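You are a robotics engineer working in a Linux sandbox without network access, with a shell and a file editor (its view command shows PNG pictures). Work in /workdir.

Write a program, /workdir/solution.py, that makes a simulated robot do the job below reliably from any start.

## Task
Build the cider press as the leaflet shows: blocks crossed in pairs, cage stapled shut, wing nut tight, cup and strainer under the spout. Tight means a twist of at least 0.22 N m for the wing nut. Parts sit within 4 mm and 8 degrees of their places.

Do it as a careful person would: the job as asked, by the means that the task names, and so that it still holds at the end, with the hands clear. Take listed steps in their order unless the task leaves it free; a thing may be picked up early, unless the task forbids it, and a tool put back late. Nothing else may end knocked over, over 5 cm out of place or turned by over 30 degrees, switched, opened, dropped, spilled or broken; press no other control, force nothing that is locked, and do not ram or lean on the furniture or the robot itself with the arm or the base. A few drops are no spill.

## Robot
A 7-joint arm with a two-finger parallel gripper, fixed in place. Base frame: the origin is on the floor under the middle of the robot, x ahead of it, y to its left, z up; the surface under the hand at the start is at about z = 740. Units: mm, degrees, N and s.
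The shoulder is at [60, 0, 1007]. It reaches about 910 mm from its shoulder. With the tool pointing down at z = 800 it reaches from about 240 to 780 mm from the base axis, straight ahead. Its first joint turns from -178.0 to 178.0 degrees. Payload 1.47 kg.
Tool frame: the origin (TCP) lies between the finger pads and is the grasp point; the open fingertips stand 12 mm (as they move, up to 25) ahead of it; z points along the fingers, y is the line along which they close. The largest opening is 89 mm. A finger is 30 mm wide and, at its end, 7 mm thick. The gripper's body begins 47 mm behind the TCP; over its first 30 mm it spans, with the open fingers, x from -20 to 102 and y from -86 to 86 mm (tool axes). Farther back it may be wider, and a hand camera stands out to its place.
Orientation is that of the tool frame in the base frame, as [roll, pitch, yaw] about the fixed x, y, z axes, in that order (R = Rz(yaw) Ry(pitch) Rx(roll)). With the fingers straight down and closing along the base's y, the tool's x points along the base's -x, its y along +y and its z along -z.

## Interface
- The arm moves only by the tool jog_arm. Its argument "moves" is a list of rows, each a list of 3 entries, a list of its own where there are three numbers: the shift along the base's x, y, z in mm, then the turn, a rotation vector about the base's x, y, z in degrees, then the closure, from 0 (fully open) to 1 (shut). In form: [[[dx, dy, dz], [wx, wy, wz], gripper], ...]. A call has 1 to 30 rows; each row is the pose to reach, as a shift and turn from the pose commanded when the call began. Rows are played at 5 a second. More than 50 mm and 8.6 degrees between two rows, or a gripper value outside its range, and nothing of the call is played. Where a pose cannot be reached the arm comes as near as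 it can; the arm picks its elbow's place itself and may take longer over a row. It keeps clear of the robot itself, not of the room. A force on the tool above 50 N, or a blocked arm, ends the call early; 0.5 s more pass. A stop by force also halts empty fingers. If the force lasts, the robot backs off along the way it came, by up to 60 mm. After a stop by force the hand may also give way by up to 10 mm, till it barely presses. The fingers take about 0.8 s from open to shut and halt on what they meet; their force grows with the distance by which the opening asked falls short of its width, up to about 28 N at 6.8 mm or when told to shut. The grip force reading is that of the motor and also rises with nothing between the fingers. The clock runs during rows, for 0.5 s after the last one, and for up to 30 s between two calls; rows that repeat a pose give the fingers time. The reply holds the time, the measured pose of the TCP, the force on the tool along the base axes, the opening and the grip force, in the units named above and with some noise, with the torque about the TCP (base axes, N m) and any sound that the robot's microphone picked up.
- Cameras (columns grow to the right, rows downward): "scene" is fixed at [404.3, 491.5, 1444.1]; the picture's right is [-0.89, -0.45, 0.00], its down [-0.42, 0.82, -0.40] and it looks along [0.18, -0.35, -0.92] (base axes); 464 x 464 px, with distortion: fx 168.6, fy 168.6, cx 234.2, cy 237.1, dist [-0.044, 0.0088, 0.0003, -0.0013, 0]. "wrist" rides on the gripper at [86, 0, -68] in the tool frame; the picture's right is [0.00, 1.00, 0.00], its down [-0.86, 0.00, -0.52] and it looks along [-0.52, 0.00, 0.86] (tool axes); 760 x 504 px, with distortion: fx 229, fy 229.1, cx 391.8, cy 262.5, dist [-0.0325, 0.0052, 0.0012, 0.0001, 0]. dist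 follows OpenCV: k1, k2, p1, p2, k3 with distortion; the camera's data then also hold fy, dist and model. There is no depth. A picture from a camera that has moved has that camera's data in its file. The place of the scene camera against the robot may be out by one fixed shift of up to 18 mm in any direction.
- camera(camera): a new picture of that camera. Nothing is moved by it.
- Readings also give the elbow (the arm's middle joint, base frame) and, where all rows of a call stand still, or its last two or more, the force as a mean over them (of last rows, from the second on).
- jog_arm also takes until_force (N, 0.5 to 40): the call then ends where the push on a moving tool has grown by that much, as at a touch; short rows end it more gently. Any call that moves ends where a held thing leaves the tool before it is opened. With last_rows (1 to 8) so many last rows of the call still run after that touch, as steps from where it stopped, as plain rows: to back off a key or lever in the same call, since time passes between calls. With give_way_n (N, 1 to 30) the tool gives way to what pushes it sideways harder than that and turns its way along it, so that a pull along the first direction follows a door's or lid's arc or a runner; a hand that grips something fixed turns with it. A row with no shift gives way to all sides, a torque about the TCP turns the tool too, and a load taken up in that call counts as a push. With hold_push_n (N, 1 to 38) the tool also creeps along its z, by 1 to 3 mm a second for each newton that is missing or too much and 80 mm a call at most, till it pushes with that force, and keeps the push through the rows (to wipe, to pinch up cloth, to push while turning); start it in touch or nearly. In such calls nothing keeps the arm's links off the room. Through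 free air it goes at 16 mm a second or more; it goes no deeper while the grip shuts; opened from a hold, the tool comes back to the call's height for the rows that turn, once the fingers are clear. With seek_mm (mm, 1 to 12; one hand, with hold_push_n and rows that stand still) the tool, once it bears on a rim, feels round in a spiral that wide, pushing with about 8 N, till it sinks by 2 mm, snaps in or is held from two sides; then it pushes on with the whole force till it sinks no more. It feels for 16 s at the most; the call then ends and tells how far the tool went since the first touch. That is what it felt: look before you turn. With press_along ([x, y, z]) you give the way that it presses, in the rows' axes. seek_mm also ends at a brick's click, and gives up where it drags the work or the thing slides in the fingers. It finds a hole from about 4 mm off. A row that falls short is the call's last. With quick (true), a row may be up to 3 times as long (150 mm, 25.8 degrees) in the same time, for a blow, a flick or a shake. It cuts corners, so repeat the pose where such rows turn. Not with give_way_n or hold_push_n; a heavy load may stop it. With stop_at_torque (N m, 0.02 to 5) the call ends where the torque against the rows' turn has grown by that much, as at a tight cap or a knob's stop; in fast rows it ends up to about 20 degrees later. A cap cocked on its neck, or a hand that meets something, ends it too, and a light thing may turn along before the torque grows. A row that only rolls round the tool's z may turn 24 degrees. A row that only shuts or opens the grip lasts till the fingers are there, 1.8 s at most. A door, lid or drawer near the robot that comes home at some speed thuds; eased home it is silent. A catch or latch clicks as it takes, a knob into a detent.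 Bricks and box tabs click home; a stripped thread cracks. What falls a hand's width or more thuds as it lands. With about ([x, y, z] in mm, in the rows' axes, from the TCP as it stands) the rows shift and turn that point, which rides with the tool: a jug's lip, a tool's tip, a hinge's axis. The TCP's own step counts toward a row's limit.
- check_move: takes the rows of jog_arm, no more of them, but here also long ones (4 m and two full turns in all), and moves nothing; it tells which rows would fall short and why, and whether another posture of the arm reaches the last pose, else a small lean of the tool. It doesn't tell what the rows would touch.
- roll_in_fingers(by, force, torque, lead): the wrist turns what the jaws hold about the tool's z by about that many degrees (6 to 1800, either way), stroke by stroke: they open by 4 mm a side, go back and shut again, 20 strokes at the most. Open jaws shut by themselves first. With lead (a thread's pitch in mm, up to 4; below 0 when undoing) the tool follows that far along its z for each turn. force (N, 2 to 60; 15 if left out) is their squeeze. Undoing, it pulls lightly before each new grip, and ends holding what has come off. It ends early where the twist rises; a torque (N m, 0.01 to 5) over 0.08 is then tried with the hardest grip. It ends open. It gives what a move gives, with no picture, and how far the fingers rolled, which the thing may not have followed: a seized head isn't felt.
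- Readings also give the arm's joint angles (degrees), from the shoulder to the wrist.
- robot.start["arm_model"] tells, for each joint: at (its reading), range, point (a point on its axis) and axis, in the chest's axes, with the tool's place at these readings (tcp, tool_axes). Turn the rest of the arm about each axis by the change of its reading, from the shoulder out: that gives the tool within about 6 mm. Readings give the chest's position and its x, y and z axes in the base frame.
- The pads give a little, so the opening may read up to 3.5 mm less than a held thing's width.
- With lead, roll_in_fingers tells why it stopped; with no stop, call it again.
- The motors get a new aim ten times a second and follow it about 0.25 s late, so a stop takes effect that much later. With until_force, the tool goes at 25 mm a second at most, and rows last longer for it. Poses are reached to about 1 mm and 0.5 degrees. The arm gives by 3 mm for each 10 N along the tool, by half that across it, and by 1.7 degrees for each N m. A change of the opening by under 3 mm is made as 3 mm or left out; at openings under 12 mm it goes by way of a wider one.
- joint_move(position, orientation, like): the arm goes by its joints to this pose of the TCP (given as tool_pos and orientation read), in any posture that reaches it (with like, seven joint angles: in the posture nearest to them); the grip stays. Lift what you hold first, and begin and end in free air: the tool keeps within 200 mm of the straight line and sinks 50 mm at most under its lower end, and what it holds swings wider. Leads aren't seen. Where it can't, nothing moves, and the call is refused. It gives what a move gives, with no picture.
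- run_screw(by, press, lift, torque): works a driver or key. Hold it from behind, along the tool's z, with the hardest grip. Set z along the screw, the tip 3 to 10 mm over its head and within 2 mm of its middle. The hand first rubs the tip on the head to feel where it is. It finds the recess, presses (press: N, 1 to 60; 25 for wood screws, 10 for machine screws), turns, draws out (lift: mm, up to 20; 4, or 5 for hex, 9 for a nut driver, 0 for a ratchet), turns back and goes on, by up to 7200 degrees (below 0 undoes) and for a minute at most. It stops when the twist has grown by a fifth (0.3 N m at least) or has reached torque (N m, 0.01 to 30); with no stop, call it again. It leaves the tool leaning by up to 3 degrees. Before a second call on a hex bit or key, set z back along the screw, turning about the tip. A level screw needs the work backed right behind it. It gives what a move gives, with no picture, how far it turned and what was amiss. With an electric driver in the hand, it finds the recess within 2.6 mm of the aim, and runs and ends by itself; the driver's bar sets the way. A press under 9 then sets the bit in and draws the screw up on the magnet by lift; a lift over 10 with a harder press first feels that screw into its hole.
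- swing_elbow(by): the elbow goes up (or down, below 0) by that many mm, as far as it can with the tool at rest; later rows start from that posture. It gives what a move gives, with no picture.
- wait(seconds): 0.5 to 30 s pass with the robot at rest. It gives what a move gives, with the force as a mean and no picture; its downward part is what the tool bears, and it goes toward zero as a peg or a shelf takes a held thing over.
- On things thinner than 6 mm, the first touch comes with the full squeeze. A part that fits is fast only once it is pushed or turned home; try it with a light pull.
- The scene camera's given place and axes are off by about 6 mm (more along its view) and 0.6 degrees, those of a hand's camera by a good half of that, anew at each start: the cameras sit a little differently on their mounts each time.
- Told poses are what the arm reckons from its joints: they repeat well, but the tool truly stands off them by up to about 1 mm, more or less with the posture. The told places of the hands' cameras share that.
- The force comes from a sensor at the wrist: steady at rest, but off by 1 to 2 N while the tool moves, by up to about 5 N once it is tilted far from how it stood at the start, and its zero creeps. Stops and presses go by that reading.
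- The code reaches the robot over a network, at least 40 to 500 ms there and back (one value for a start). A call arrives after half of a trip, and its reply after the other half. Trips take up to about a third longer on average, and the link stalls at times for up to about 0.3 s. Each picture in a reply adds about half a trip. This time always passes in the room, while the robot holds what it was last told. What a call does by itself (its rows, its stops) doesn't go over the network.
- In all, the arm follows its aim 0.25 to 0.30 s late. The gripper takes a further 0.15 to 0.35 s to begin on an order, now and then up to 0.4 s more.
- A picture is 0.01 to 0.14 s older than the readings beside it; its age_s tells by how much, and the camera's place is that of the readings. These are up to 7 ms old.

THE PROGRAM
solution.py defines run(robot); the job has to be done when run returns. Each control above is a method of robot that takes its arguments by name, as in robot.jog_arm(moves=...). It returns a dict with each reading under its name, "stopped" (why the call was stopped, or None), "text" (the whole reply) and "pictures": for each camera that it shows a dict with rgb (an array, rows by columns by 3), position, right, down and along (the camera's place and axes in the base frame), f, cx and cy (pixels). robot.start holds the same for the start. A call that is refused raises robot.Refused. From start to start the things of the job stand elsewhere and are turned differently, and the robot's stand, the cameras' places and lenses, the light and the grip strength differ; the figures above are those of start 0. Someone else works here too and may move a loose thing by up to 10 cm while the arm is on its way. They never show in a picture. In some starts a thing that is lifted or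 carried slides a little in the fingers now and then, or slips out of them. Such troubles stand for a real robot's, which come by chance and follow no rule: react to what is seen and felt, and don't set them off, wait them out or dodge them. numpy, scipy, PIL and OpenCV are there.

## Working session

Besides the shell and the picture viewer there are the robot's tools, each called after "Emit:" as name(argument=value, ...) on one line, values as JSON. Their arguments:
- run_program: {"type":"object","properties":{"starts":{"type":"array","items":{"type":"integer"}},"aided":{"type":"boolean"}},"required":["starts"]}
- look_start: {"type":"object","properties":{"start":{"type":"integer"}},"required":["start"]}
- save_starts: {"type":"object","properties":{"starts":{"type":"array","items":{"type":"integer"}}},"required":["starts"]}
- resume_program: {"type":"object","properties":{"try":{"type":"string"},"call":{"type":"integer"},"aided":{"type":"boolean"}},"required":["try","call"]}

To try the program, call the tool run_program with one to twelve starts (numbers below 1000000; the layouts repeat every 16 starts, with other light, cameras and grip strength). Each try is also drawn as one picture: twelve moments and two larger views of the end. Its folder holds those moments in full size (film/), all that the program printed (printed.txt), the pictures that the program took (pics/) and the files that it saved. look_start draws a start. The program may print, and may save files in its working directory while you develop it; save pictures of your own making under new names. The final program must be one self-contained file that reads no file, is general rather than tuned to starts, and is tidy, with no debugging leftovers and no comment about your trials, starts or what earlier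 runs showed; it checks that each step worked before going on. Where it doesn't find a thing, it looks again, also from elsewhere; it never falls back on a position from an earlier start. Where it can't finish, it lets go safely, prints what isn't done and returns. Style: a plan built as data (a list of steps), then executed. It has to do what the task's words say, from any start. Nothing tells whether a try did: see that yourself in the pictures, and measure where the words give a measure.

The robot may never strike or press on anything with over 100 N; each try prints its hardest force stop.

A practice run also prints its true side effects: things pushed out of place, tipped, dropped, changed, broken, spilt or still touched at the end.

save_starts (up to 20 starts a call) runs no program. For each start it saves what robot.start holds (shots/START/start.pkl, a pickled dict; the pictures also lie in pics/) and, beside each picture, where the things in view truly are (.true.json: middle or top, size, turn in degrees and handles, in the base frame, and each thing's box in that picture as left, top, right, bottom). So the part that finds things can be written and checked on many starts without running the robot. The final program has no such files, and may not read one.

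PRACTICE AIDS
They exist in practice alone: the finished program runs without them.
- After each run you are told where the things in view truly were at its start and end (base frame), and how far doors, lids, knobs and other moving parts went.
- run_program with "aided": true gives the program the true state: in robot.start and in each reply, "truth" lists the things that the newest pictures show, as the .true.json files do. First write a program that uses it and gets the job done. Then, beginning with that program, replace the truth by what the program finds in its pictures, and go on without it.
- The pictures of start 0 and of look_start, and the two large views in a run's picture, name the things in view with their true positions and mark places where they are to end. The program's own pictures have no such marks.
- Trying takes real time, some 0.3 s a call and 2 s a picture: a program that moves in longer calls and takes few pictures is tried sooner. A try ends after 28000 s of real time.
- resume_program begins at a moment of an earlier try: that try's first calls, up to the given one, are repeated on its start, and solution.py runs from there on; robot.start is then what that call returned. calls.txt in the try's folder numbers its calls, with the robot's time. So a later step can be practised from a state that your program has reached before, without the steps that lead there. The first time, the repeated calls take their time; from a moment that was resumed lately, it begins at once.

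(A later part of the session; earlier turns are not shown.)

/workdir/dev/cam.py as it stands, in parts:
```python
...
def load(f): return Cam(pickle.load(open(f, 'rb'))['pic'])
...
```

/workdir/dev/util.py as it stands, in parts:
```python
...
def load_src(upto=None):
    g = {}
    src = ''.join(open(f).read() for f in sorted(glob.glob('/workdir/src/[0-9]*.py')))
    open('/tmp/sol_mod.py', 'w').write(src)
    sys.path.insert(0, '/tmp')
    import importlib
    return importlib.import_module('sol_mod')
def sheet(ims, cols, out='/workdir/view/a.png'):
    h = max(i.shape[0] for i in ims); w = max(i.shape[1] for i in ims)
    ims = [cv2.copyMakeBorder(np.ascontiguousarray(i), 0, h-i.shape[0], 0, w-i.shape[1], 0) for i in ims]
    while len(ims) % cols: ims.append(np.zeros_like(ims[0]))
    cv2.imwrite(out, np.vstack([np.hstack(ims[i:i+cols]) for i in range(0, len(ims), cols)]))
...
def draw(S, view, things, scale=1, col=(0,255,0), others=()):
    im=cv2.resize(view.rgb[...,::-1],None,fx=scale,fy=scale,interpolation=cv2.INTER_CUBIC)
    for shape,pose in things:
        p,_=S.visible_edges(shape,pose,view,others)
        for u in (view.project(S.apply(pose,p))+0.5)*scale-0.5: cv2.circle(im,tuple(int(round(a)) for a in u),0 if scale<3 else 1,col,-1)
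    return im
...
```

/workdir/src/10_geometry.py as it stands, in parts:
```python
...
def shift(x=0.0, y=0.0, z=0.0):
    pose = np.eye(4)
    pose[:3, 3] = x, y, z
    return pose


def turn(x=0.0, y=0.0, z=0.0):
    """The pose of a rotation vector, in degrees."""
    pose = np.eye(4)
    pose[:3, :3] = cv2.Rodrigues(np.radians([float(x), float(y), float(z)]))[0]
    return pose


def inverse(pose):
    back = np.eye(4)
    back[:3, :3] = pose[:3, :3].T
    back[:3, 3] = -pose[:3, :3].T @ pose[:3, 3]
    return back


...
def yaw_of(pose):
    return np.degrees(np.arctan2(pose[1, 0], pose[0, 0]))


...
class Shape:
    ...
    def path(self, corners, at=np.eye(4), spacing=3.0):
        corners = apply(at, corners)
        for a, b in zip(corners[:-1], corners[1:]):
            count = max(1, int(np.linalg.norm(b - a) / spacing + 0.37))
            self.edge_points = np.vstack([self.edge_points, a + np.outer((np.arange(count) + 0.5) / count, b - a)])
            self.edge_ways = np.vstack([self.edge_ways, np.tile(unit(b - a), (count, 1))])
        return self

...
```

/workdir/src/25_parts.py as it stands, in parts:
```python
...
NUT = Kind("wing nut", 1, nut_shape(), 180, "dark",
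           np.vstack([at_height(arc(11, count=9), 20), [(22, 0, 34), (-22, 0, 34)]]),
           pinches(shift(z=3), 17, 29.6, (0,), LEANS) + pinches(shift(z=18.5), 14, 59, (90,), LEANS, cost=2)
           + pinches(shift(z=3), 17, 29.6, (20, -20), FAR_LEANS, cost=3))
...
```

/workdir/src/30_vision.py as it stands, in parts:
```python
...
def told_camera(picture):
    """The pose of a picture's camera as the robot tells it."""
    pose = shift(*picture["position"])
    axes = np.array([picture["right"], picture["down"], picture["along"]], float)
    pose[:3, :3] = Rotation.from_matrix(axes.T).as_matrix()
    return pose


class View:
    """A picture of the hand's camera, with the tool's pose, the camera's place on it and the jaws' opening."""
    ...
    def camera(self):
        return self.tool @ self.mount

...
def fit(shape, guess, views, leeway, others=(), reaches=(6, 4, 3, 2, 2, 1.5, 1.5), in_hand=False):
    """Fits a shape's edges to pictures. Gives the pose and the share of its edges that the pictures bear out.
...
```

```bash
cd /workdir; cat runs/009_start0/log.txt | cut -c1-200 | tail -n +151; ls runs/009_start0/film runs/009_start0/*.png; cat runs/009_start0/calls.txt | sed -n 365,395p | cut -c1-150
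```

```text
[284]   gap 36.0 of 35
[287]    fit HELD staple [-0.8 -0.3  1.7] [-0.3  2.6 -0.2] sup 0.72
[289]    jog_arm {'until_force': 8} [316.9 443.7 771.3] F [ 0.7  0.1 -0.1] gap 36.0 
[292]    fit  staple [-0.5  0.4 -0.5] [ 2.6 -3.1 -1.5] sup 0.78
[293]   placed off [-0.2  0.8 -0.5] [ 2.6 -3.1 -1.3]
[293]  take staple [313.6 440.2 739.5] -31 lean -59 -> 35 skew 0 cost 5.3 
[297]    fit  staple [ 1.9  2.4 -0. ] [ 0. -0.  1.] sup 0.66
[298]    jog_arm {'until_force': 8} [309.8 433.5 767.8] F [ 1.3 -0.4 -0.9] gap 57.2 
[301]   gap 36.0 of 35
[304]    fit HELD staple [ 0.2 -0.1 -1.3] [ 0.4 -3.9 -0.5] sup 0.80
[304]    fit  staple rest [-0.2  0.1 -0.2] [-0.   0.  -0.1] sup 0.90
[306]    jog_arm {'until_force': 8} [ 581.4 -320.3  805.2] F [ 0.6 -0.1 -0.8] gap 36.0 
[309]    fit  staple [ 1.5  0.8 -1. ] [-0.6  2.2  0.8] sup 0.90
[309]    fit  staple rest [-0.1 -0.3  0.1] [ 0.  -0.1 -0. ] sup 0.88
[310]   placed off [ 1.5  0.9 -0.9] [-0.4  1.9  0.8]
[310]  take staple [ 609.7 -319.6  780.4] 91 lean -10 -> -12 skew 0 cost 0.6 
[314]    fit  staple [-0.8 -0.1 -0.2] [0.4 0.2 2. ] sup 0.71
[315]    jog_arm {'until_force': 8} [ 595.6 -320.6  801.8] F [0.7 0.1 0.2] gap 57.2 
[318]   gap 36.0 of 35
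[321]    fit HELD staple [ 0.5 -0.  -0.4] [-0.1  3.1  0. ] sup 0.77
[321]    fit  cage half [-0.7 -1.1 -0.1] [0.1 0.  0.1] sup 0.80
[321]    fit  cage half [-0.4 -0.9 -0.1] [-0.   0.1 -0.3] sup 0.79
[323]    jog_arm {'until_force': 8} [357.7  89.4 960.5] F [ 0.4  0.  -0.1] gap 36.0 
[326]    fit  staple [-1.   0.1  0.5] [-1.4  3.9  0.5] sup 0.82
[326]    fit  cage half [-0.6  0.3  0.1] [ 0.1  0.  -0.1] sup 0.83
[326]    fit  cage half [-0.8  0.4  0.1] [0.1 0.  0.2] sup 0.78
[327]   placed off [-0.2 -0.2  0.8] [-1.5  3.7  0.8]
[327] STEP pressure plate t=638 real=1458
[329]  take pressure plate [ 370.4 -277.8  739.8] -90 lean 0 -> 0 skew 0 cost 0.0 
[333]    fit  pressure plate [-0.4  0.5 -0.3] [-0. -0.  0.] sup 0.87
[334]    jog_arm {'until_force': 8} [ 369.6 -277.5  772.1] F [0.3 0.3 0.1] gap 53.2 
[337]   gap 29.6 of 31.4
[340]    fit HELD pressure plate [0.5 0.  0.1] [-0.5  0.1 -0. ] sup 0.70
[340]    fit  press [-0.2 -0.3 -0.1] [ 0.  -0.  -0.1] sup 0.86
[342]    jog_arm {'until_force': 8} [458.6  89.7 973.1] F [ 3.6  0.4 -1.7] gap 29.6 
[345]    fit  pressure plate [-1.2  0.6 -0.6] [0.1 0.5 0. ] sup 0.80
[345]    fit  press [0.  0.2 0.1] [-0.   0.  -0.1] sup 0.88
[346]   placed off [-0.9  0.2  0.3] [0.2 0.3 0.2]
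[346] STEP washer t=673 real=1534
[348]  take washer [ 302.8 -381.9  748.2] -90 lean 0 -> 0 skew 0 cost 0.1 
[352]    fit  washer [-0.1  0.5 -0.4] [-0.  0.  0.] sup 0.86
[353]    jog_arm {'until_force': 8} [ 302.5 -382.   768.8] F [0.6 0.2 0. ] gap 57.2 
[356]   gap 33.2 of 35.2
[359]    fit HELD washer [-0.1  0.   0.2] [-0.2 -0.2 -0. ] sup 0.92
[359]    fit  press [-0.1 -0.2 -0.1] [0. 0. 0.] sup 0.85
[361]    jog_arm {'until_force': 8} [458.7  88.9 979. ] F [ 0.6  0.1 -0.1] gap 33.2 
[364]    fit  washer [-0.8 -0.2  0.4] [ 1.1  1.1 -0. ] sup 0.81
[364]    fit  press [-0.1  0.1 -0.1] [0. 0. 0.] sup 0.86
[365]   placed off [-0.6 -0.8  0.6] [ 0.9  1.2 -0.3]
[365] STEP wing nut t=706 real=1608
[366] REFUSED joint_move it found no way there; nothing moved
[369] REFUSED joint_move it found no way there; nothing moved
[371]  take wing nut [ 277.6 -278.9  739.9] -83 lean 0 -> 0 skew 0 cost 0.4 
[375]    fit  wing nut [ 0.1 -0.3 -0.1] [-0.  -0.   0.3] sup 0.92
[376]    jog_arm {'until_force': 8} [ 277.8 -278.6  768. ] F [0.7 0.5 0.1] gap 51.2 
[379]   gap 30.0 of 29.6
[382]    fit HELD wing nut [ 0.7 -0.   1.5] [0.4 1.2 0.1] sup 0.79
[382]    fit  press [-0.1  0.1 -0. ] [0. 0. 0.] sup 0.85
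[384]    jog_arm {'until_force': 8} [ 459.9   90.5 1001.7] F [-0.1 -0.1  0. ] gap 30.0 stopped in row 9: the force on the tool changed by as much as was asked; the commanded pose now lies on the row's
[387]    fit  wing nut [-1.  -0.1  0.2] [-0.8  0.4  0.2] sup 0.83
[387]    fit  press [-0.   0.  -0.1] [ 0. -0.  0.] sup 0.87
[388]   placed off [ 0.3  0.6 10.5] [-1.   0.3  0.4]
[388] STEP cup t=741 real=1681
[389] REFUSED joint_move it found no way there; nothing moved
[392] REFUSED joint_move it found no way there; nothing moved
[394]  take cup [ 335.7 -143.1  740.2] -72 lean 12 -> 12 skew 0 cost 0.2 
[398]    fit  cup [ 1.  -0.4 -0. ] [ 0.1  0.1 -0.6] sup 0.85
[399]    jog_arm {'until_force': 8} [ 337.2 -145.5  796.9] F [ 0.5  0.1 -0.3] gap 75.2 
[402]   gap 54.0 of 54
[405]    fit HELD cup [1.4 0.  0.3] [-0.1  0.1 -0.3] sup 0.83
[405]    fit  press [0.4 0.3 0.1] [-0.   0.   0.1] sup 0.83
[407]    jog_arm {'until_force': 8} [458.6 -43.  813.3] F [0.1 0.3 0.2] gap 54.0 
[410]    fit  cup [-1.3  1.1  0.3] [-0.1  0.3  0.1] sup 0.92
[410]    fit  press [ 0.1 -0.1 -0.1] [ 0.   0.  -0.1] sup 0.78
[411]   placed off [-1.   0.5  0.6] [-0.2  0.   0. ]
[411] STEP strainer t=782 real=1762
[413]  take strainer [ 598.7 -433.9  739.8] -90 lean 12 -> 12 skew 0 cost 0.2 
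[417]    fit  strainer [-0.1 -0.1  0.1] [-0.  0. -0.] sup 0.89
[418]    jog_arm {'until_force': 8} [ 600.  -431.8  768.5] F [ 0.3  0.7 -0.1] gap 79.2 
[421]   gap 56.4 of 58
[424]    fit HELD strainer [1.3 0.1 0.3] [-0.4 -0.2  0.1] sup 0.78
[424]    fit  cup [ 0.1 -0.2 -0. ] [-0.  -0.  -0.1] sup 0.68
[426]    jog_arm {'until_force': 8} [458.2 -42.2 831.7] F [ 0.4 -0.1 -0.3] gap 56.4 
[429]    fit  strainer [-0.9  0.8 -1. ] [-0.2 -0.3 -0. ] sup 0.83
[429]    fit  cup [-0.1  0.1  0. ] [-0.  0.  0.] sup 0.84
[430]   placed off [-0.3  0.7 -1.2] [-0.  -0.2 -0. ]
[430] END real=1853
runs/009_start0/film.png

runs/009_start0/film:
00_0s.png
01_25s.png
02_93s.png
03_119s.png
04_149s.png
05_191s.png
06_264s.png
07_328s.png
08_409s.png
09_509s.png
10_704s.png
11_821s.png
365 705.8 s jog_arm
366 708.9 s joint_move
367 711.2 s joint_move
368 712.7 s joint_move
369 712.9 s camera
370 715.4 s jog_arm
371 716.9 s joint_move
372 719.8 s jog_arm
373 720.0 s camera
374 722.9 s jog_arm
375 724.8 s jog_arm
376 726.2 s jog_arm
377 728.5 s jog_arm
378 730.8 s joint_move
379 732.5 s jog_arm
380 732.6 s camera
381 734.0 s jog_arm
382 736.3 s jog_arm
383 737.8 s jog_arm
384 739.5 s jog_arm
385 739.6 s camera
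386 741.0 s jog_arm
387 744.0 s joint_move
388 745.8 s joint_move
389 747.3 s joint_move
390 747.5 s camera
391 749.9 s jog_arm
392 751.5 s joint_move
393 754.4 s jog_arm
394 754.6 s camera
395 757.4 s jog_arm
```

```bash
cd /workdir; python3 - <<'E'
import cv2,numpy as np
ims=[cv2.imread('runs/009_start0/%s.jpg'%n) for n in ('f180_block','f199_block')]
ims=[cv2.resize(i[200:800,400:1200],None,fx=1.2,fy=1.2) for i in ims]
cv2.imwrite('view/a.png',np.hstack(ims))
E
ls runs/009_start0 | grep -v '^f[0-9]' | head -40; ls runs/009_start0/pics | head -5; ls runs/009_start0/pics | wc -l
```

```text
calls.txt
film
film.png
log.txt
pics
printed.txt
solution.py
state028.pkl
state048.pkl
state067.pkl
state086.pkl
state105.pkl
state124.pkl
state143.pkl
state162.pkl
state181.pkl
state200.pkl
state219.pkl
state238.pkl
state274.pkl
state327.pkl
state346.pkl
state365.pkl
state388.pkl
state411.pkl
000_scene.json
000_scene.png
000_wrist.json
000_wrist.png
003_wrist.json
194
```

View /workdir/view/a.png

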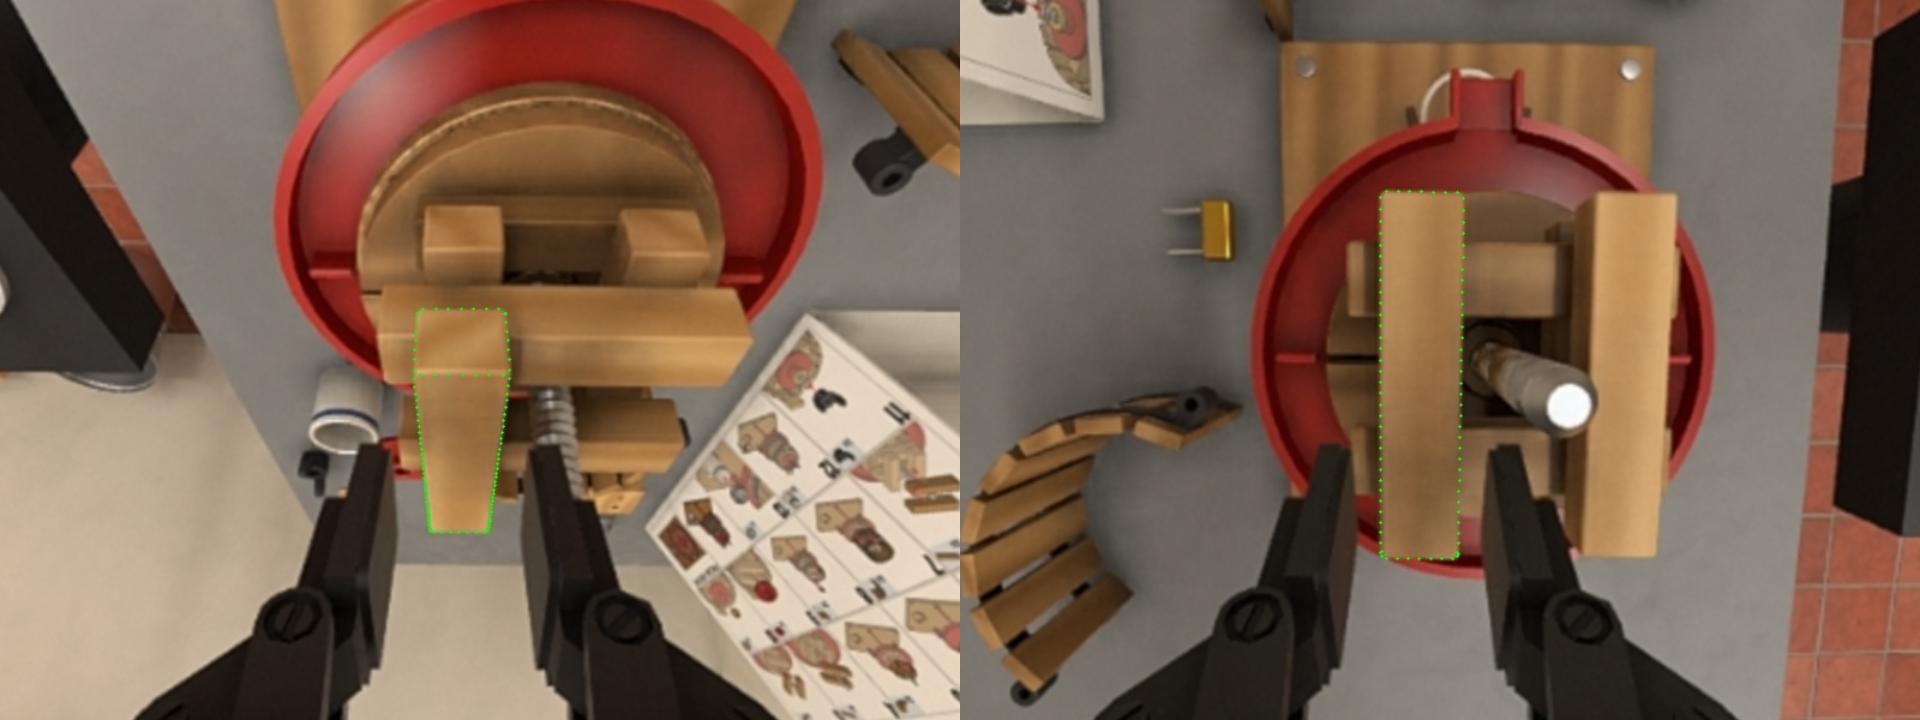

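View /workdir/runs/009_start0/film.png

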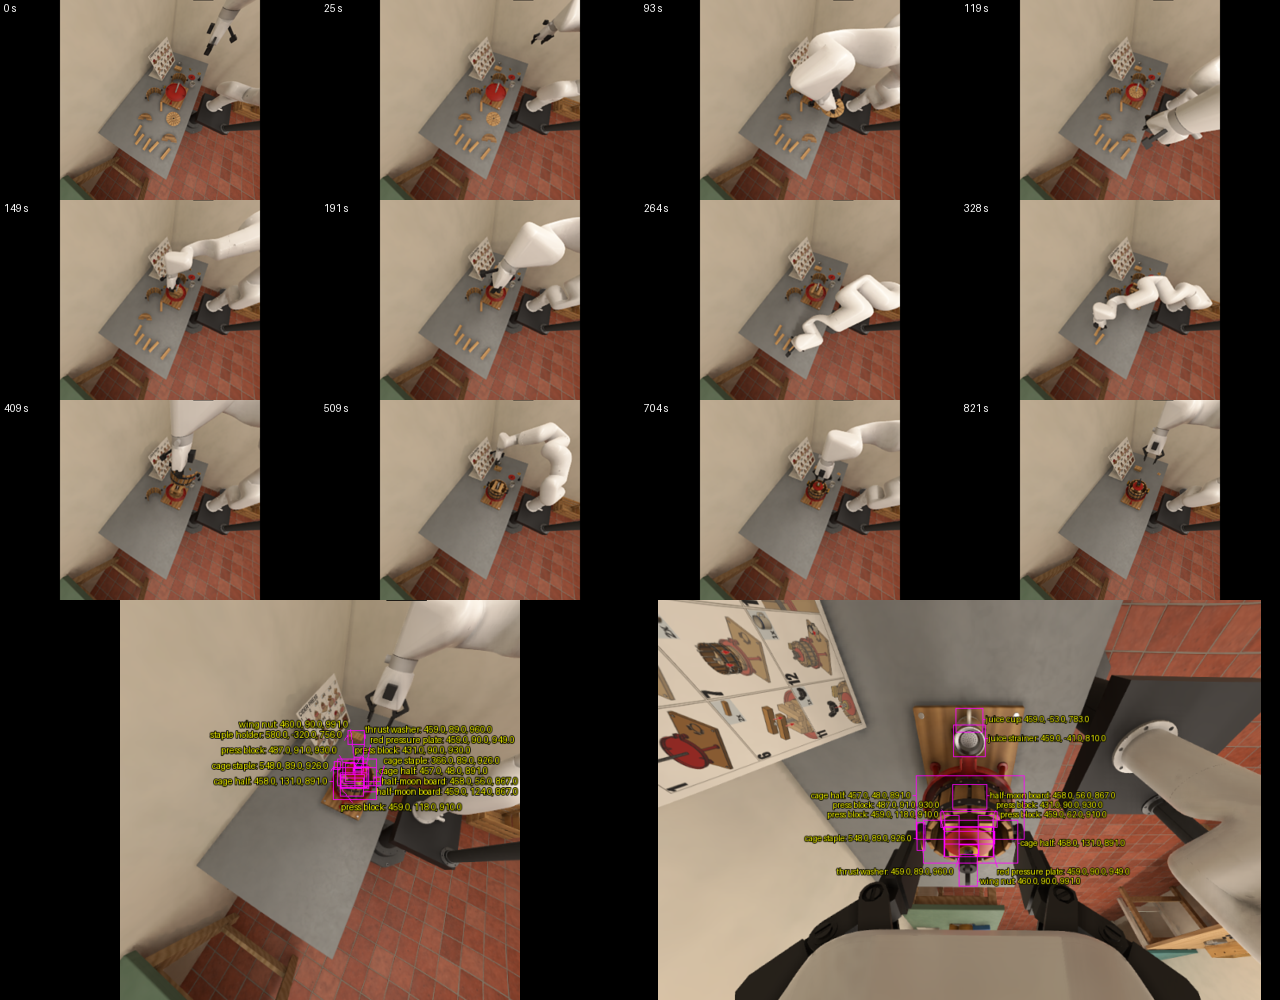

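```bash
cd /workdir; for d in runs/008_* runs/009_start0; do echo $d $(stat -c %y $d/calls.txt | cut -c12-19) $(tail -1 $d/calls.txt); done; cat runs/009_start0/calls.txt | sed -n 84,106p; cat runs/009_start0/printed.txt | head; cat runs/009_start0/pics/003_wrist.json | head -c 900
```

```text
runs/008_start0 00:00:00 24 34.8 s camera
runs/008_start1 00:00:00 24 37.7 s camera
runs/008_start10 00:00:00 24 36.8 s camera
runs/008_start12 00:00:00 24 30.0 s camera
runs/008_start13 00:00:00 24 38.4 s camera
runs/008_start14 00:00:00 24 43.5 s camera
runs/008_start2 00:00:00 24 35.5 s camera
runs/008_start3 00:00:00 24 33.5 s camera
runs/008_start4 00:00:00 24 36.8 s camera
runs/008_start5 00:00:00 24 33.5 s camera
runs/008_start7 00:00:00 24 39.2 s camera
runs/008_start9 00:00:00 24 32.7 s camera
runs/009_start0 00:00:00 426 821.0 s jog_arm
84 182.3 s jog_arm
85 182.4 s camera
86 184.5 s jog_arm
87 186.6 s joint_move
88 186.7 s camera
89 190.6 s jog_arm
90 193.0 s joint_move
91 195.7 s jog_arm
92 195.8 s camera
93 198.9 s jog_arm
94 200.8 s jog_arm
95 202.3 s jog_arm
96 204.7 s jog_arm
97 206.1 s joint_move
98 208.4 s jog_arm
99 208.6 s camera
100 210.0 s jog_arm
101 212.1 s jog_arm
102 213.8 s jog_arm
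103 215.2 s jog_arm
104 215.4 s camera
105 217.4 s jog_arm
106 220.4 s joint_move
{"position": [431.6, 81.5, 1173.5], "right": [0.2126, -0.9772, -0.0034], "down": [-0.9646, -0.2103, 0.1595], "along": [-0.1565, -0.0306, -0.9872], "f": 229.0, "cx": 391.8, "cy": 262.5, "fy": 229.1, "dist": [-0.0325, 0.0052, 0.0012, 0.0001, 0], "model": "radial", "age_s": 0.027}
```

```bash
cd /workdir; cat > solution.py <<'E'
import numpy as np
def run(robot):
    log=open('log.txt','w')
    def P(tag,r):
        print(tag,'t',r['t'],r['tool_pos'],r['orientation'],'F',r['wrist_force'],'T',r['torque'],'gap',r['finger_gap'],'q',r['joint angles'],r['stopped'] or '',file=log,flush=True)
        return r
    print(list(robot.start.keys()),file=log); print(robot.start['text'],file=log)
    r=P('start',robot.start)
    def roll(a,g,step=24,**k):
        n=int(np.ceil(abs(a)/step))
        rows=[[[0,0,0],[0,0,a*(i+1)/n],g] for i in range(n)]
        return robot.jog_arm(moves=rows,**k)
    r=P('push',robot.jog_arm(moves=[[[0,0,0],[0,0,0],1]]*5,hold_push_n=4))
    print(r['text'],file=log)
    for i in range(4):
        r=P('roll',roll(-30,1,step=10,hold_push_n=4,stop_at_torque=0.2))
    print(r['text'],file=log)
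    robot.camera(camera='wrist')
    for s in range(3):
        P('open',robot.jog_arm(moves=[[[0,0,0],[0,0,0],0.15]]*3))
        robot.camera(camera='wrist')
        P('back',roll(180,0.15))
        P('shut',robot.jog_arm(moves=[[[0,0,0],[0,0,0],1]]*3))
        for i in range(2):
            r=P('roll',roll(-90,1,step=15,hold_push_n=4,stop_at_torque=0.2))
    robot.camera(camera='wrist')
E
```

```text
(no output)
```

Emit:
resume_program(try="009_start0", call=382)

```text
start 0: the program ran to its end; ended at 778 s after 25 calls; force stops 0; side effects: cider nut is still touched; picture: runs/010_start0/film.png
truly, at the start (base frame, mm): drain disc middle [372.0, 309.0, 752.0], turned -131.0 degrees; half-moon board middle [335.0, 476.0, 753.0], turned -71.0 degrees; half-moon board middle [620.0, 414.0, 753.0], turned -69.0 degrees; press block middle [312.0, 597.0, 750.0], turned -106.0 degrees; press block middle [610.0, 553.0, 750.0], turned 90.0 degrees; press block middle [532.0, 255.0, 750.0], turned 117.0 degrees; press block middle [480.0, 608.0, 750.0], turned -95.0 degrees; press block middle [556.0, 605.0, 750.0], turned -100.0 degrees; press block middle [421.0, 597.0, 750.0], turned -108.0 degrees; cage half middle [671.0, 176.0, 787.0], turned -32.0 degrees; cage half middle [502.0, -143.0, 787.0], turned -77.0 degrees; cage staple middle [622.0, 20.0, 746.0], turned -90.0 degrees; cage staple middle [422.0, -407.0, 746.0], turned 127.0 degrees; red pressure plate middle [371.0, -278.0, 749.0], turned 67.0 degrees; thrust washer middle [304.0, -382.0, 750.0], turned -106.0 degrees; juice cup middle [342.0, -155.0, 767.0], turned -73.0 degrees
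truly, at the end (base frame, mm): drain disc middle [459.0, 90.0, 856.0], turned 141.0 degrees; half-moon board middle [459.0, 124.0, 867.0], turned 90.0 degrees; half-moon board middle [458.0, 56.0, 867.0], turned -91.0 degrees; press block middle [431.0, 91.0, 890.0], turned 90.0 degrees; press block middle [431.0, 90.0, 930.0], turned -90.0 degrees; press block middle [487.0, 90.0, 890.0], turned 90.0 degrees; press block middle [459.0, 62.0, 910.0], turned 180.0 degrees; press block middle [487.0, 91.0, 930.0], turned 90.0 degrees; press block middle [459.0, 118.0, 910.0], turned -180.0 degrees; cage half middle [457.0, 48.0, 891.0], turned -90.0 degrees; cage half middle [458.0, 131.0, 891.0], turned 90.0 degrees; cage staple middle [366.0, 89.0, 926.0], turned 90.0 degrees; cage staple middle [548.0, 89.0, 926.0], turned 90.0 degrees; red pressure plate middle [459.0, 90.0, 949.0], turned 67.0 degrees; thrust washer middle [459.0, 89.0, 960.0], turned -114.0 degrees; juice cup middle [342.0, -155.0, 767.0], turned -73.0 degrees
```

```bash
cd /workdir; cat runs/$(ls runs | tail -1)/log.txt | cut -c1-420
```

```text
['stopped', 'text', 't', 'tool_pos', 'orientation', 'wrist_force', 'torque', 'finger_gap', 'gripper_force', 'joint angles', 'elbow', "joints allow a turn about the tool's z of", 'chest position', 'chest axes', 'stopped in row 9', 'pictures', 'arm_model']
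t: 737.6
tool_pos: [460.2, 90.2, 1001.4]
orientation: [179.9, 1.0, -90.4]
wrist_force: [-0.6, -0.2, 0.0]
torque: [0.03, -0.09, -0.02]
finger_gap: 30.0
gripper_force: 27.2
joint angles: [10.7, -12.6, 1.4, 124.6, 1.4, 67.9, 101.9]
elbow: [47.1, -1.1, 1303.9]
joints allow a turn about the tool's z of: [70.0, -280.0]
chest position: [0.1, 0.1, 1007.0]
chest axes: [[1.0, 0.0, 0.0], [0.0, 1.0, 0.0], [0.0, 0.0, 1.0]]
stopped in row 9: the force on the tool changed by as much as was asked; the commanded pose now lies on the row's line, as far along as the tool got
start t 737.6 [460.2, 90.2, 1001.4] [179.9, 1.0, -90.4] F [-0.6, -0.2, 0.0] T [0.03, -0.09, -0.02] gap 30.0 q [10.7, -12.6, 1.4, 124.6, 1.4, 67.9, 101.9] stopped in row 9: the force on the tool changed by as much as was asked; the commanded pose now lies on the row's line, as far along as the tool got
push t 739.3 [460.2, 90.2, 1001.3] [179.9, 1.0, -90.4] F [-0.6, -0.3, 2.0] T [0.02, -0.05, -0.01] gap 30.0 q [10.7, -12.6, 1.4, 124.6, 1.4, 67.9, 101.9] 
t: 739.3
tool_pos: [460.2, 90.2, 1001.3]
orientation: [179.9, 1.0, -90.4]
wrist_force: [-0.6, -0.3, 2.0]
mean force: [-1.06, -0.34, 2.41]
torque: [0.02, -0.05, -0.01]
finger_gap: 30.0
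gripper_force: 27.6
joint angles: [10.7, -12.6, 1.4, 124.6, 1.4, 67.9, 101.9]
elbow: [47.1, -1.1, 1303.9]
joints allow a turn about the tool's z of: [70.0, -280.0]
chest position: [-0.0, 0.1, 1007.0]
chest axes: [[1.0, 0.0, 0.0001], [0.0, 1.0, 0.0], [-0.0001, 0.0, 1.0]]
roll t 740.6 [460.3, 90.1, 1001.2] [179.9, 1.0, -120.5] F [1.1, 0.3, 2.3] T [-0.01, 0.08, 0.03] gap 30.0 q [7.5, -13.0, 4.4, 125.1, 1.9, 67.3, 131.5] 
roll t 741.9 [460.4, 90.0, 1001.0] [179.9, 1.0, -150.3] F [0.6, 0.6, 2.5] T [-0.06, 0.03, 0.04] gap 30.0 q [4.1, -13.4, 7.6, 125.4, 2.4, 66.9, 161.0] 
roll t 743.2 [460.5, 89.8, 1000.9] [179.7, 1.0, 179.4] F [-1.7, 1.4, 5.6] T [-0.07, 0.09, 0.04] gap 30.0 q [-47.4, -23.3, 52.5, 124.8, 19.7, 70.1, 176.6] 
roll t 744.5 [460.2, 89.5, 1000.6] [179.6, 0.9, 149.3] F [-0.2, -0.3, 5.0] T [0.1, 0.02, 0.05] gap 30.0 q [-85.4, -67.6, 62.2, 120.0, 56.7, 99.7, 176.5] 
t: 744.5
tool_pos: [460.2, 89.5, 1000.6]
orientation: [179.6, 0.9, 149.3]
wrist_force: [-0.2, -0.3, 5.0]
torque: [0.1, 0.02, 0.05]
finger_gap: 30.0
gripper_force: 27.9
joint angles: [-85.4, -67.6, 62.2, 120.0, 56.7, 99.7, 176.5]
elbow: [85.1, 264.0, 1141.1]
joints allow a turn about the tool's z of: [0.0, -360.0]
chest position: [-0.0, -0.0, 1007.0]
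chest axes: [[1.0, 0.0, 0.0001], [0.0, 1.0, 0.0001], [-0.0001, -0.0001, 1.0]]
open t 747.1 [459.9, 89.7, 1000.2] [179.8, 0.7, 149.1] F [0.3, 0.2, -0.3] T [-0.02, 0.05, 0.0] gap 75.6 q [-86.7, -69.6, 61.7, 119.7, 57.9, 101.7, 175.8] 
back t 749.6 [460.2, 90.6, 998.9] [179.7, 1.0, -29.9] F [0.3, 0.0, -0.6] T [0.0, 0.04, -0.01] gap 75.6 q [-64.2, -32.6, 63.7, 122.2, 29.9, 76.8, 17.2] 
shut t 751.7 [460.0, 89.8, 998.8] [179.6, 1.0, -30.3] F [0.2, 0.4, 0.1] T [-0.06, 0.03, -0.01] gap 30.0 q [-64.3, -32.7, 63.7, 122.2, 29.9, 76.9, 17.5] 
roll t 753.6 [460.2, 89.6, 998.4] [179.8, 1.1, -120.6] F [-1.3, 1.6, 3.8] T [-0.09, 0.04, 0.04] gap 30.0 q [-75.5, -49.6, 65.1, 121.9, 45.0, 86.1, 95.6] 
roll t 755.5 [460.0, 89.7, 998.0] [179.8, 1.2, 149.5] F [-0.6, -0.8, 3.2] T [0.05, 0.04, 0.02] gap 30.0 q [-84.7, -67.4, 62.5, 120.6, 56.5, 98.6, 176.7] 
open t 757.6 [459.8, 90.1, 996.4] [179.8, 1.2, 149.8] F [0.4, 0.5, 0.1] T [-0.07, 0.05, 0.0] gap 76.0 q [-86.0, -70.0, 61.9, 120.5, 58.2, 100.7, 175.2] 
back t 760.1 [460.2, 90.6, 996.4] [179.6, 1.1, -30.1] F [0.4, 0.3, 0.0] T [-0.04, 0.05, 0.0] gap 76.0 q [-64.3, -32.4, 64.0, 122.4, 29.9, 76.5, 17.5] 
shut t 762.6 [459.9, 90.0, 996.5] [179.6, 1.1, -30.3] F [-0.1, -0.6, 0.1] T [-0.1, 0.08, 0.0] gap 30.0 q [-64.4, -32.5, 64.0, 122.4, 29.9, 76.5, 17.6] 
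roll t 764.5 [459.8, 89.8, 996.0] [179.8, 1.2, -120.3] F [-1.1, 0.4, 4.0] T [-0.05, 0.09, 0.04] gap 30.0 q [-75.2, -49.5, 65.2, 122.3, 45.1, 85.6, 95.3] 
roll t 766.4 [459.9, 89.7, 995.7] [179.8, 1.0, 149.3] F [-4.1, 0.1, 3.6] T [-0.15, 0.12, 0.01] gap 30.0 q [-84.9, -67.7, 62.7, 120.7, 56.8, 98.8, 176.6] 
open t 769.0 [459.9, 89.6, 995.6] [179.8, 0.9, 149.3] F [0.3, 0.1, -0.1] T [-0.01, 0.03, 0.02] gap 75.6 q [-85.3, -68.2, 62.6, 120.6, 57.1, 99.4, 176.4] 
back t 771.5 [460.0, 90.6, 994.0] [179.7, 1.1, -30.2] F [0.5, -0.2, 0.2] T [0.04, 0.06, 0.0] gap 75.6 q [-61.9, -30.1, 62.9, 123.0, 27.8, 74.9, 19.4] 
shut t 773.8 [459.9, 90.2, 994.0] [179.6, 1.1, -30.4] F [-0.1, -0.5, 0.3] T [-0.05, 0.06, 0.0] gap 30.0 q [-61.9, -30.2, 62.9, 123.1, 27.8, 74.9, 19.5] 
roll t 775.7 [460.1, 90.1, 993.6] [179.7, 1.1, -120.3] F [-0.9, 0.0, 3.7] T [-0.07, 0.07, 0.03] gap 30.0 q [-73.7, -47.0, 65.6, 122.8, 43.2, 83.5, 96.9] 
roll t 777.6 [460.1, 89.7, 993.1] [179.8, 1.3, 149.4] F [0.3, -3.5, 2.9] T [-0.08, 0.01, 0.04] gap 30.0 q [-84.3, -67.6, 63.0, 121.3, 56.8, 97.9, 176.7] 
```

```bash
cd /workdir; ls runs/010_start0/pics; cat > dev/t_nut.py <<'E'
import sys; sys.path.insert(0,'/workdir/dev')
from util import *
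S=load_src()
np.set_printoptions(precision=2,suppress=True)
st=pickle.load(open('runs/009_start0/state388.pkl','rb'))
kinds={k.name:k for k in S.KINDS}
others=[(kinds[n].shape,p) for n,p,_,b in st['things'] if b and n!='wing nut']
nut=[p for n,p,_,b in st['things'] if n=='wing nut'][0]; print(nut[:3,3])
ims=[]
for f in sorted(glob.glob(sys.argv[1]+'/pics/*wrist.json')):
    pic=json.load(open(f)); pic['rgb']=cv2.imread(f[:-4]+'png')[...,::-1]
    tool=S.told_camera(pic)@S.inverse(st['told'])
    v=S.View(pic,tool,st['mount'],50)
    best=[]
    for dz in (0,-3,-6,-9):
        g=S.shift(459,90,nut[2,3]+dz)@S.turn(z=S.yaw_of(tool))
        best.append(S.fit(S.NUT.shape,g,[v],np.array([.5,.5,4,1,1,4]),others))
    p,sup=max(best,key=lambda b:b[1])
    print(f[-14:],tool[:3,3],p[:3,3],S.yaw_of(p),S.yaw_of(tool),sup)
    ims.append(draw(S,v,[(S.NUT.shape,p)],2,others=others)[300:800,500:1060])
sheet(ims[:6],3)
E
python3 dev/t_nut.py runs/010_start0
```

```text
436_wrist.json
436_wrist.png
438_wrist.json
438_wrist.png
444_wrist.json
444_wrist.png
450_wrist.json
450_wrist.png
455_wrist.json
455_wrist.png
[458.82  90.23 972.62]
436_wrist.json [ 459.72   88.89 1000.79] [458.82  89.8  972.69] 149.74731178575828 149.2953814361009 0.73524225
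438_wrist.json [ 459.46   88.87 1000.48] [458.76  89.58 972.87] 149.42130658247765 149.1227405235921 0.77331764
444_wrist.json [459.53  89.29 996.64] [458.76  89.63 971.9 ] 148.81939172368425 149.7637927083239 0.81288743
450_wrist.json [459.72  89.01 995.95] [458.95  89.78 971.31] 148.91547535761163 149.2612912028255 0.79890513
455_wrist.json [459.53  89.02 993.34] [458.79  89.72 970.06] 148.53543123894033 149.44347867522472 0.7320142
```

View /workdir/view/a.png

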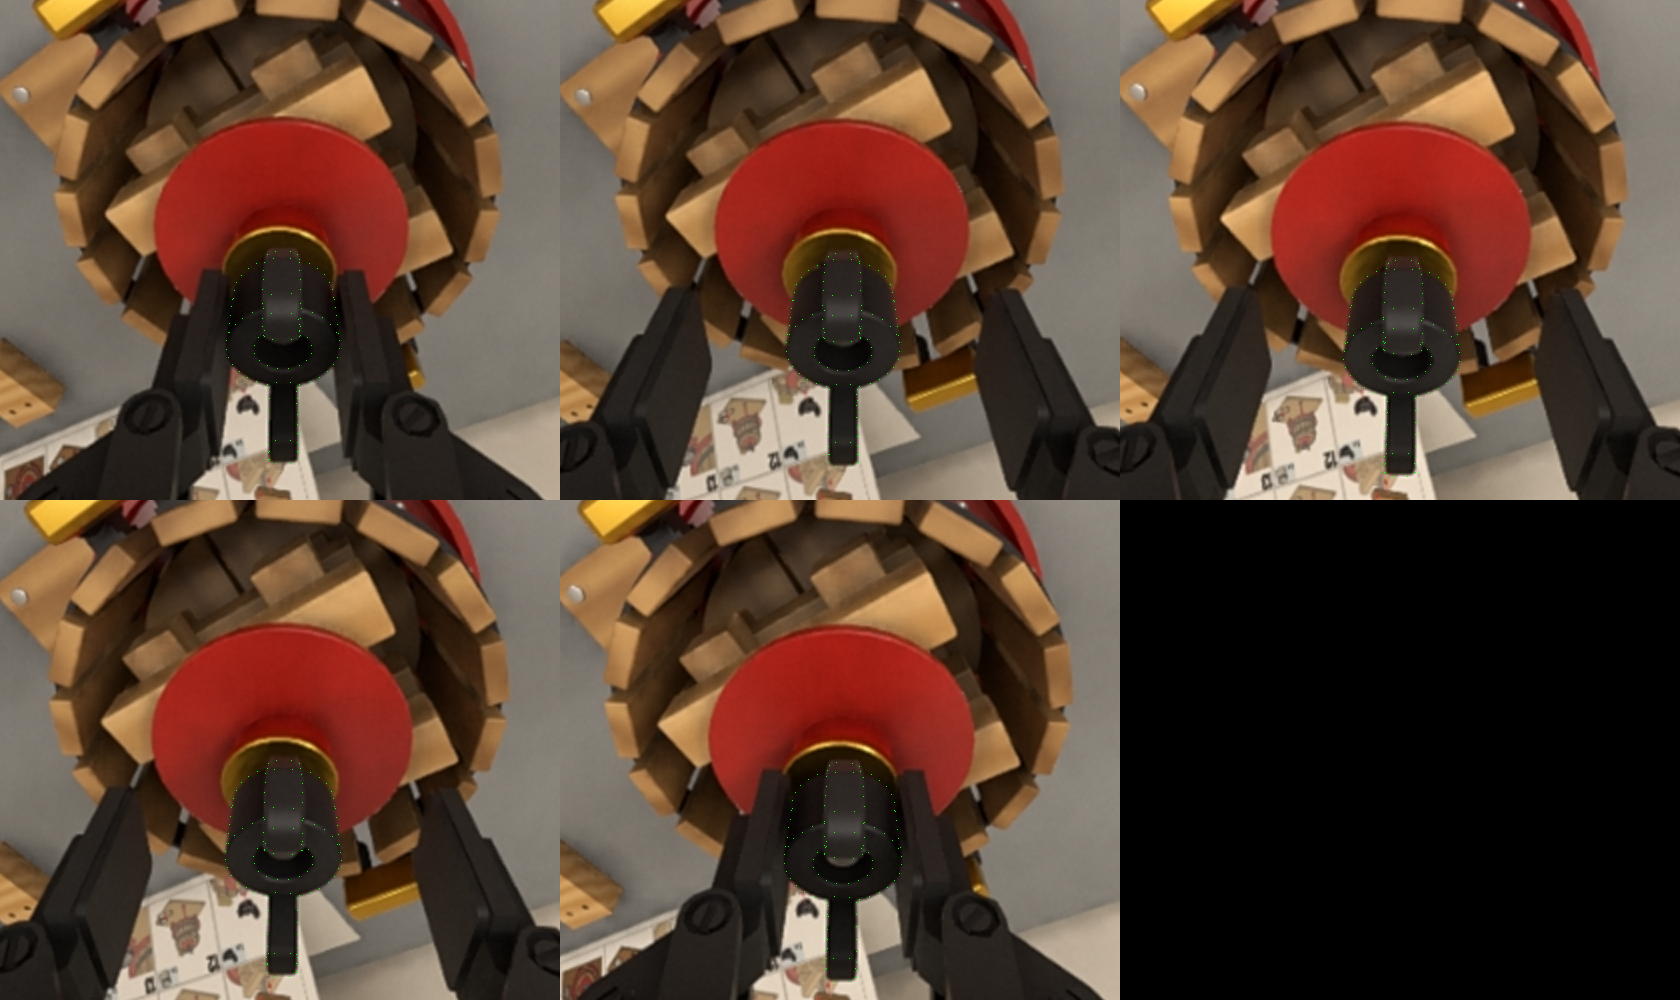

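```bash
cd /workdir; cat > solution.py <<'E'
import numpy as np
def run(robot):
    log=open('log.txt','w')
    def P(tag,r):
        print(tag,'t',r['t'],r['tool_pos'],r['orientation'],'F',r['wrist_force'],'T',r['torque'],'gap',r['finger_gap'],'q',r['joint angles'][0],r['joint angles'][6],r['stopped'] or '',*[l for l in r['text'].split('\n') if 'sound' in l or 'mean' in l],file=log,flush=True)
        return r
    def cam():
        p=robot.camera(camera='wrist')['pictures']['wrist']; print('   CAM',p['position'],p['right'],p['down'],p['along'],file=log)
    def roll(a,g,step=24,dz=0,**k):
        n=int(np.ceil(abs(a)/step))
        rows=[[[0,0,dz*(i+1)/n],[0,0,a*(i+1)/n],g] for i in range(n)]
        return robot.jog_arm(moves=rows,**k)
    def back(a,dz=0):
        n=int(np.ceil(abs(a)/24))
        return robot.jog_arm(moves=[[[0,0,0],[0,0,0],0.15]]+[[[0,0,dz*(i+1)/n],[0,0,a*(i+1)/n],0.15] for i in range(n)]+[[[0,0,dz],[0,0,a],0.15]]*2+[[[0,0,dz],[0,0,a],1]]*2)
    P('start',robot.start); cam()
    for s in range(14):
        r=P('back',back(180,1 if s==0 else 0))
        if s<1: cam()
        if s<8:
            r=P('roll',roll(-180,1,dz=-1,stop_at_torque=0.15))
            if s in(0,7): cam()
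            if r['stopped']: break
        else:
            for i in range(3):
                r=P('slow',roll(-60,1,step=10,dz=-0.33,stop_at_torque=0.1))
                if r['stopped']: break
            if r['stopped']: break
    cam()
    for i in range(16):
        r=P('fine',roll(-4,1,step=2))
        if abs(r['torque'][2])>0.55: break
    print(P('wait',robot.wait(seconds=1))['text'],file=log)
    cam()
    P('open',robot.jog_arm(moves=[[[0,0,0],[0,0,0],0.15]]*2)); cam()
    P('shut',robot.jog_arm(moves=[[[0,0,0],[0,0,0],1]]*2))
    for i in range(8):
        r=P('fine',roll(-2,1,step=2))
        if abs(r['torque'][2])>0.45: break
    P('open',robot.jog_arm(moves=[[[0,0,0],[0,0,0],0.15]]*2+[[[0,0,30],[0,0,0],0.15],[[0,0,60],[0,0,0],0.15]])); cam()
E
```

```text
(no output)
```

Emit:
resume_program(try="009_start0", call=382)

```text
start 0: the program ran to its end; ended at 871 s after 61 calls; force stops 0; side effects: none; picture: runs/011_start0/film.png
truly, at the start (base frame, mm): drain disc middle [372.0, 309.0, 752.0], turned -131.0 degrees; half-moon board middle [335.0, 476.0, 753.0], turned -71.0 degrees; half-moon board middle [620.0, 414.0, 753.0], turned -69.0 degrees; press block middle [312.0, 597.0, 750.0], turned -106.0 degrees; press block middle [610.0, 553.0, 750.0], turned 90.0 degrees; press block middle [532.0, 255.0, 750.0], turned 117.0 degrees; press block middle [480.0, 608.0, 750.0], turned -95.0 degrees; press block middle [556.0, 605.0, 750.0], turned -100.0 degrees; press block middle [421.0, 597.0, 750.0], turned -108.0 degrees; cage half middle [671.0, 176.0, 787.0], turned -32.0 degrees; cage half middle [502.0, -143.0, 787.0], turned -77.0 degrees; cage staple middle [622.0, 20.0, 746.0], turned -90.0 degrees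; cage staple middle [422.0, -407.0, 746.0], turned 127.0 degrees; red pressure plate middle [371.0, -278.0, 749.0], turned 67.0 degrees; thrust washer middle [304.0, -382.0, 750.0], turned -106.0 degrees; juice cup middle [342.0, -155.0, 767.0], turned -73.0 degrees
truly, at the end (base frame, mm): drain disc middle [459.0, 90.0, 856.0], turned 141.0 degrees; half-moon board middle [459.0, 124.0, 867.0], turned 90.0 degrees; half-moon board middle [458.0, 56.0, 867.0], turned -91.0 degrees; press block middle [431.0, 91.0, 890.0], turned 90.0 degrees; press block middle [431.0, 91.0, 930.0], turned -90.0 degrees; press block middle [487.0, 90.0, 890.0], turned 90.0 degrees; press block middle [459.0, 62.0, 910.0], turned 179.0 degrees; press block middle [487.0, 91.0, 929.0], turned 90.0 degrees; press block middle [459.0, 118.0, 910.0], turned 180.0 degrees; cage half middle [457.0, 48.0, 891.0], turned -90.0 degrees; cage half middle [458.0, 131.0, 891.0], turned 90.0 degrees; cage staple middle [366.0, 89.0, 926.0], turned 90.0 degrees; cage staple middle [548.0, 89.0, 926.0], turned 90.0 degrees; red pressure plate middle [459.0, 90.0, 949.0], turned 67.0 degrees; thrust washer middle [459.0, 89.0, 960.0], turned -114.0 degrees; juice cup middle [342.0, -155.0, 767.0], turned -73.0 degrees
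```

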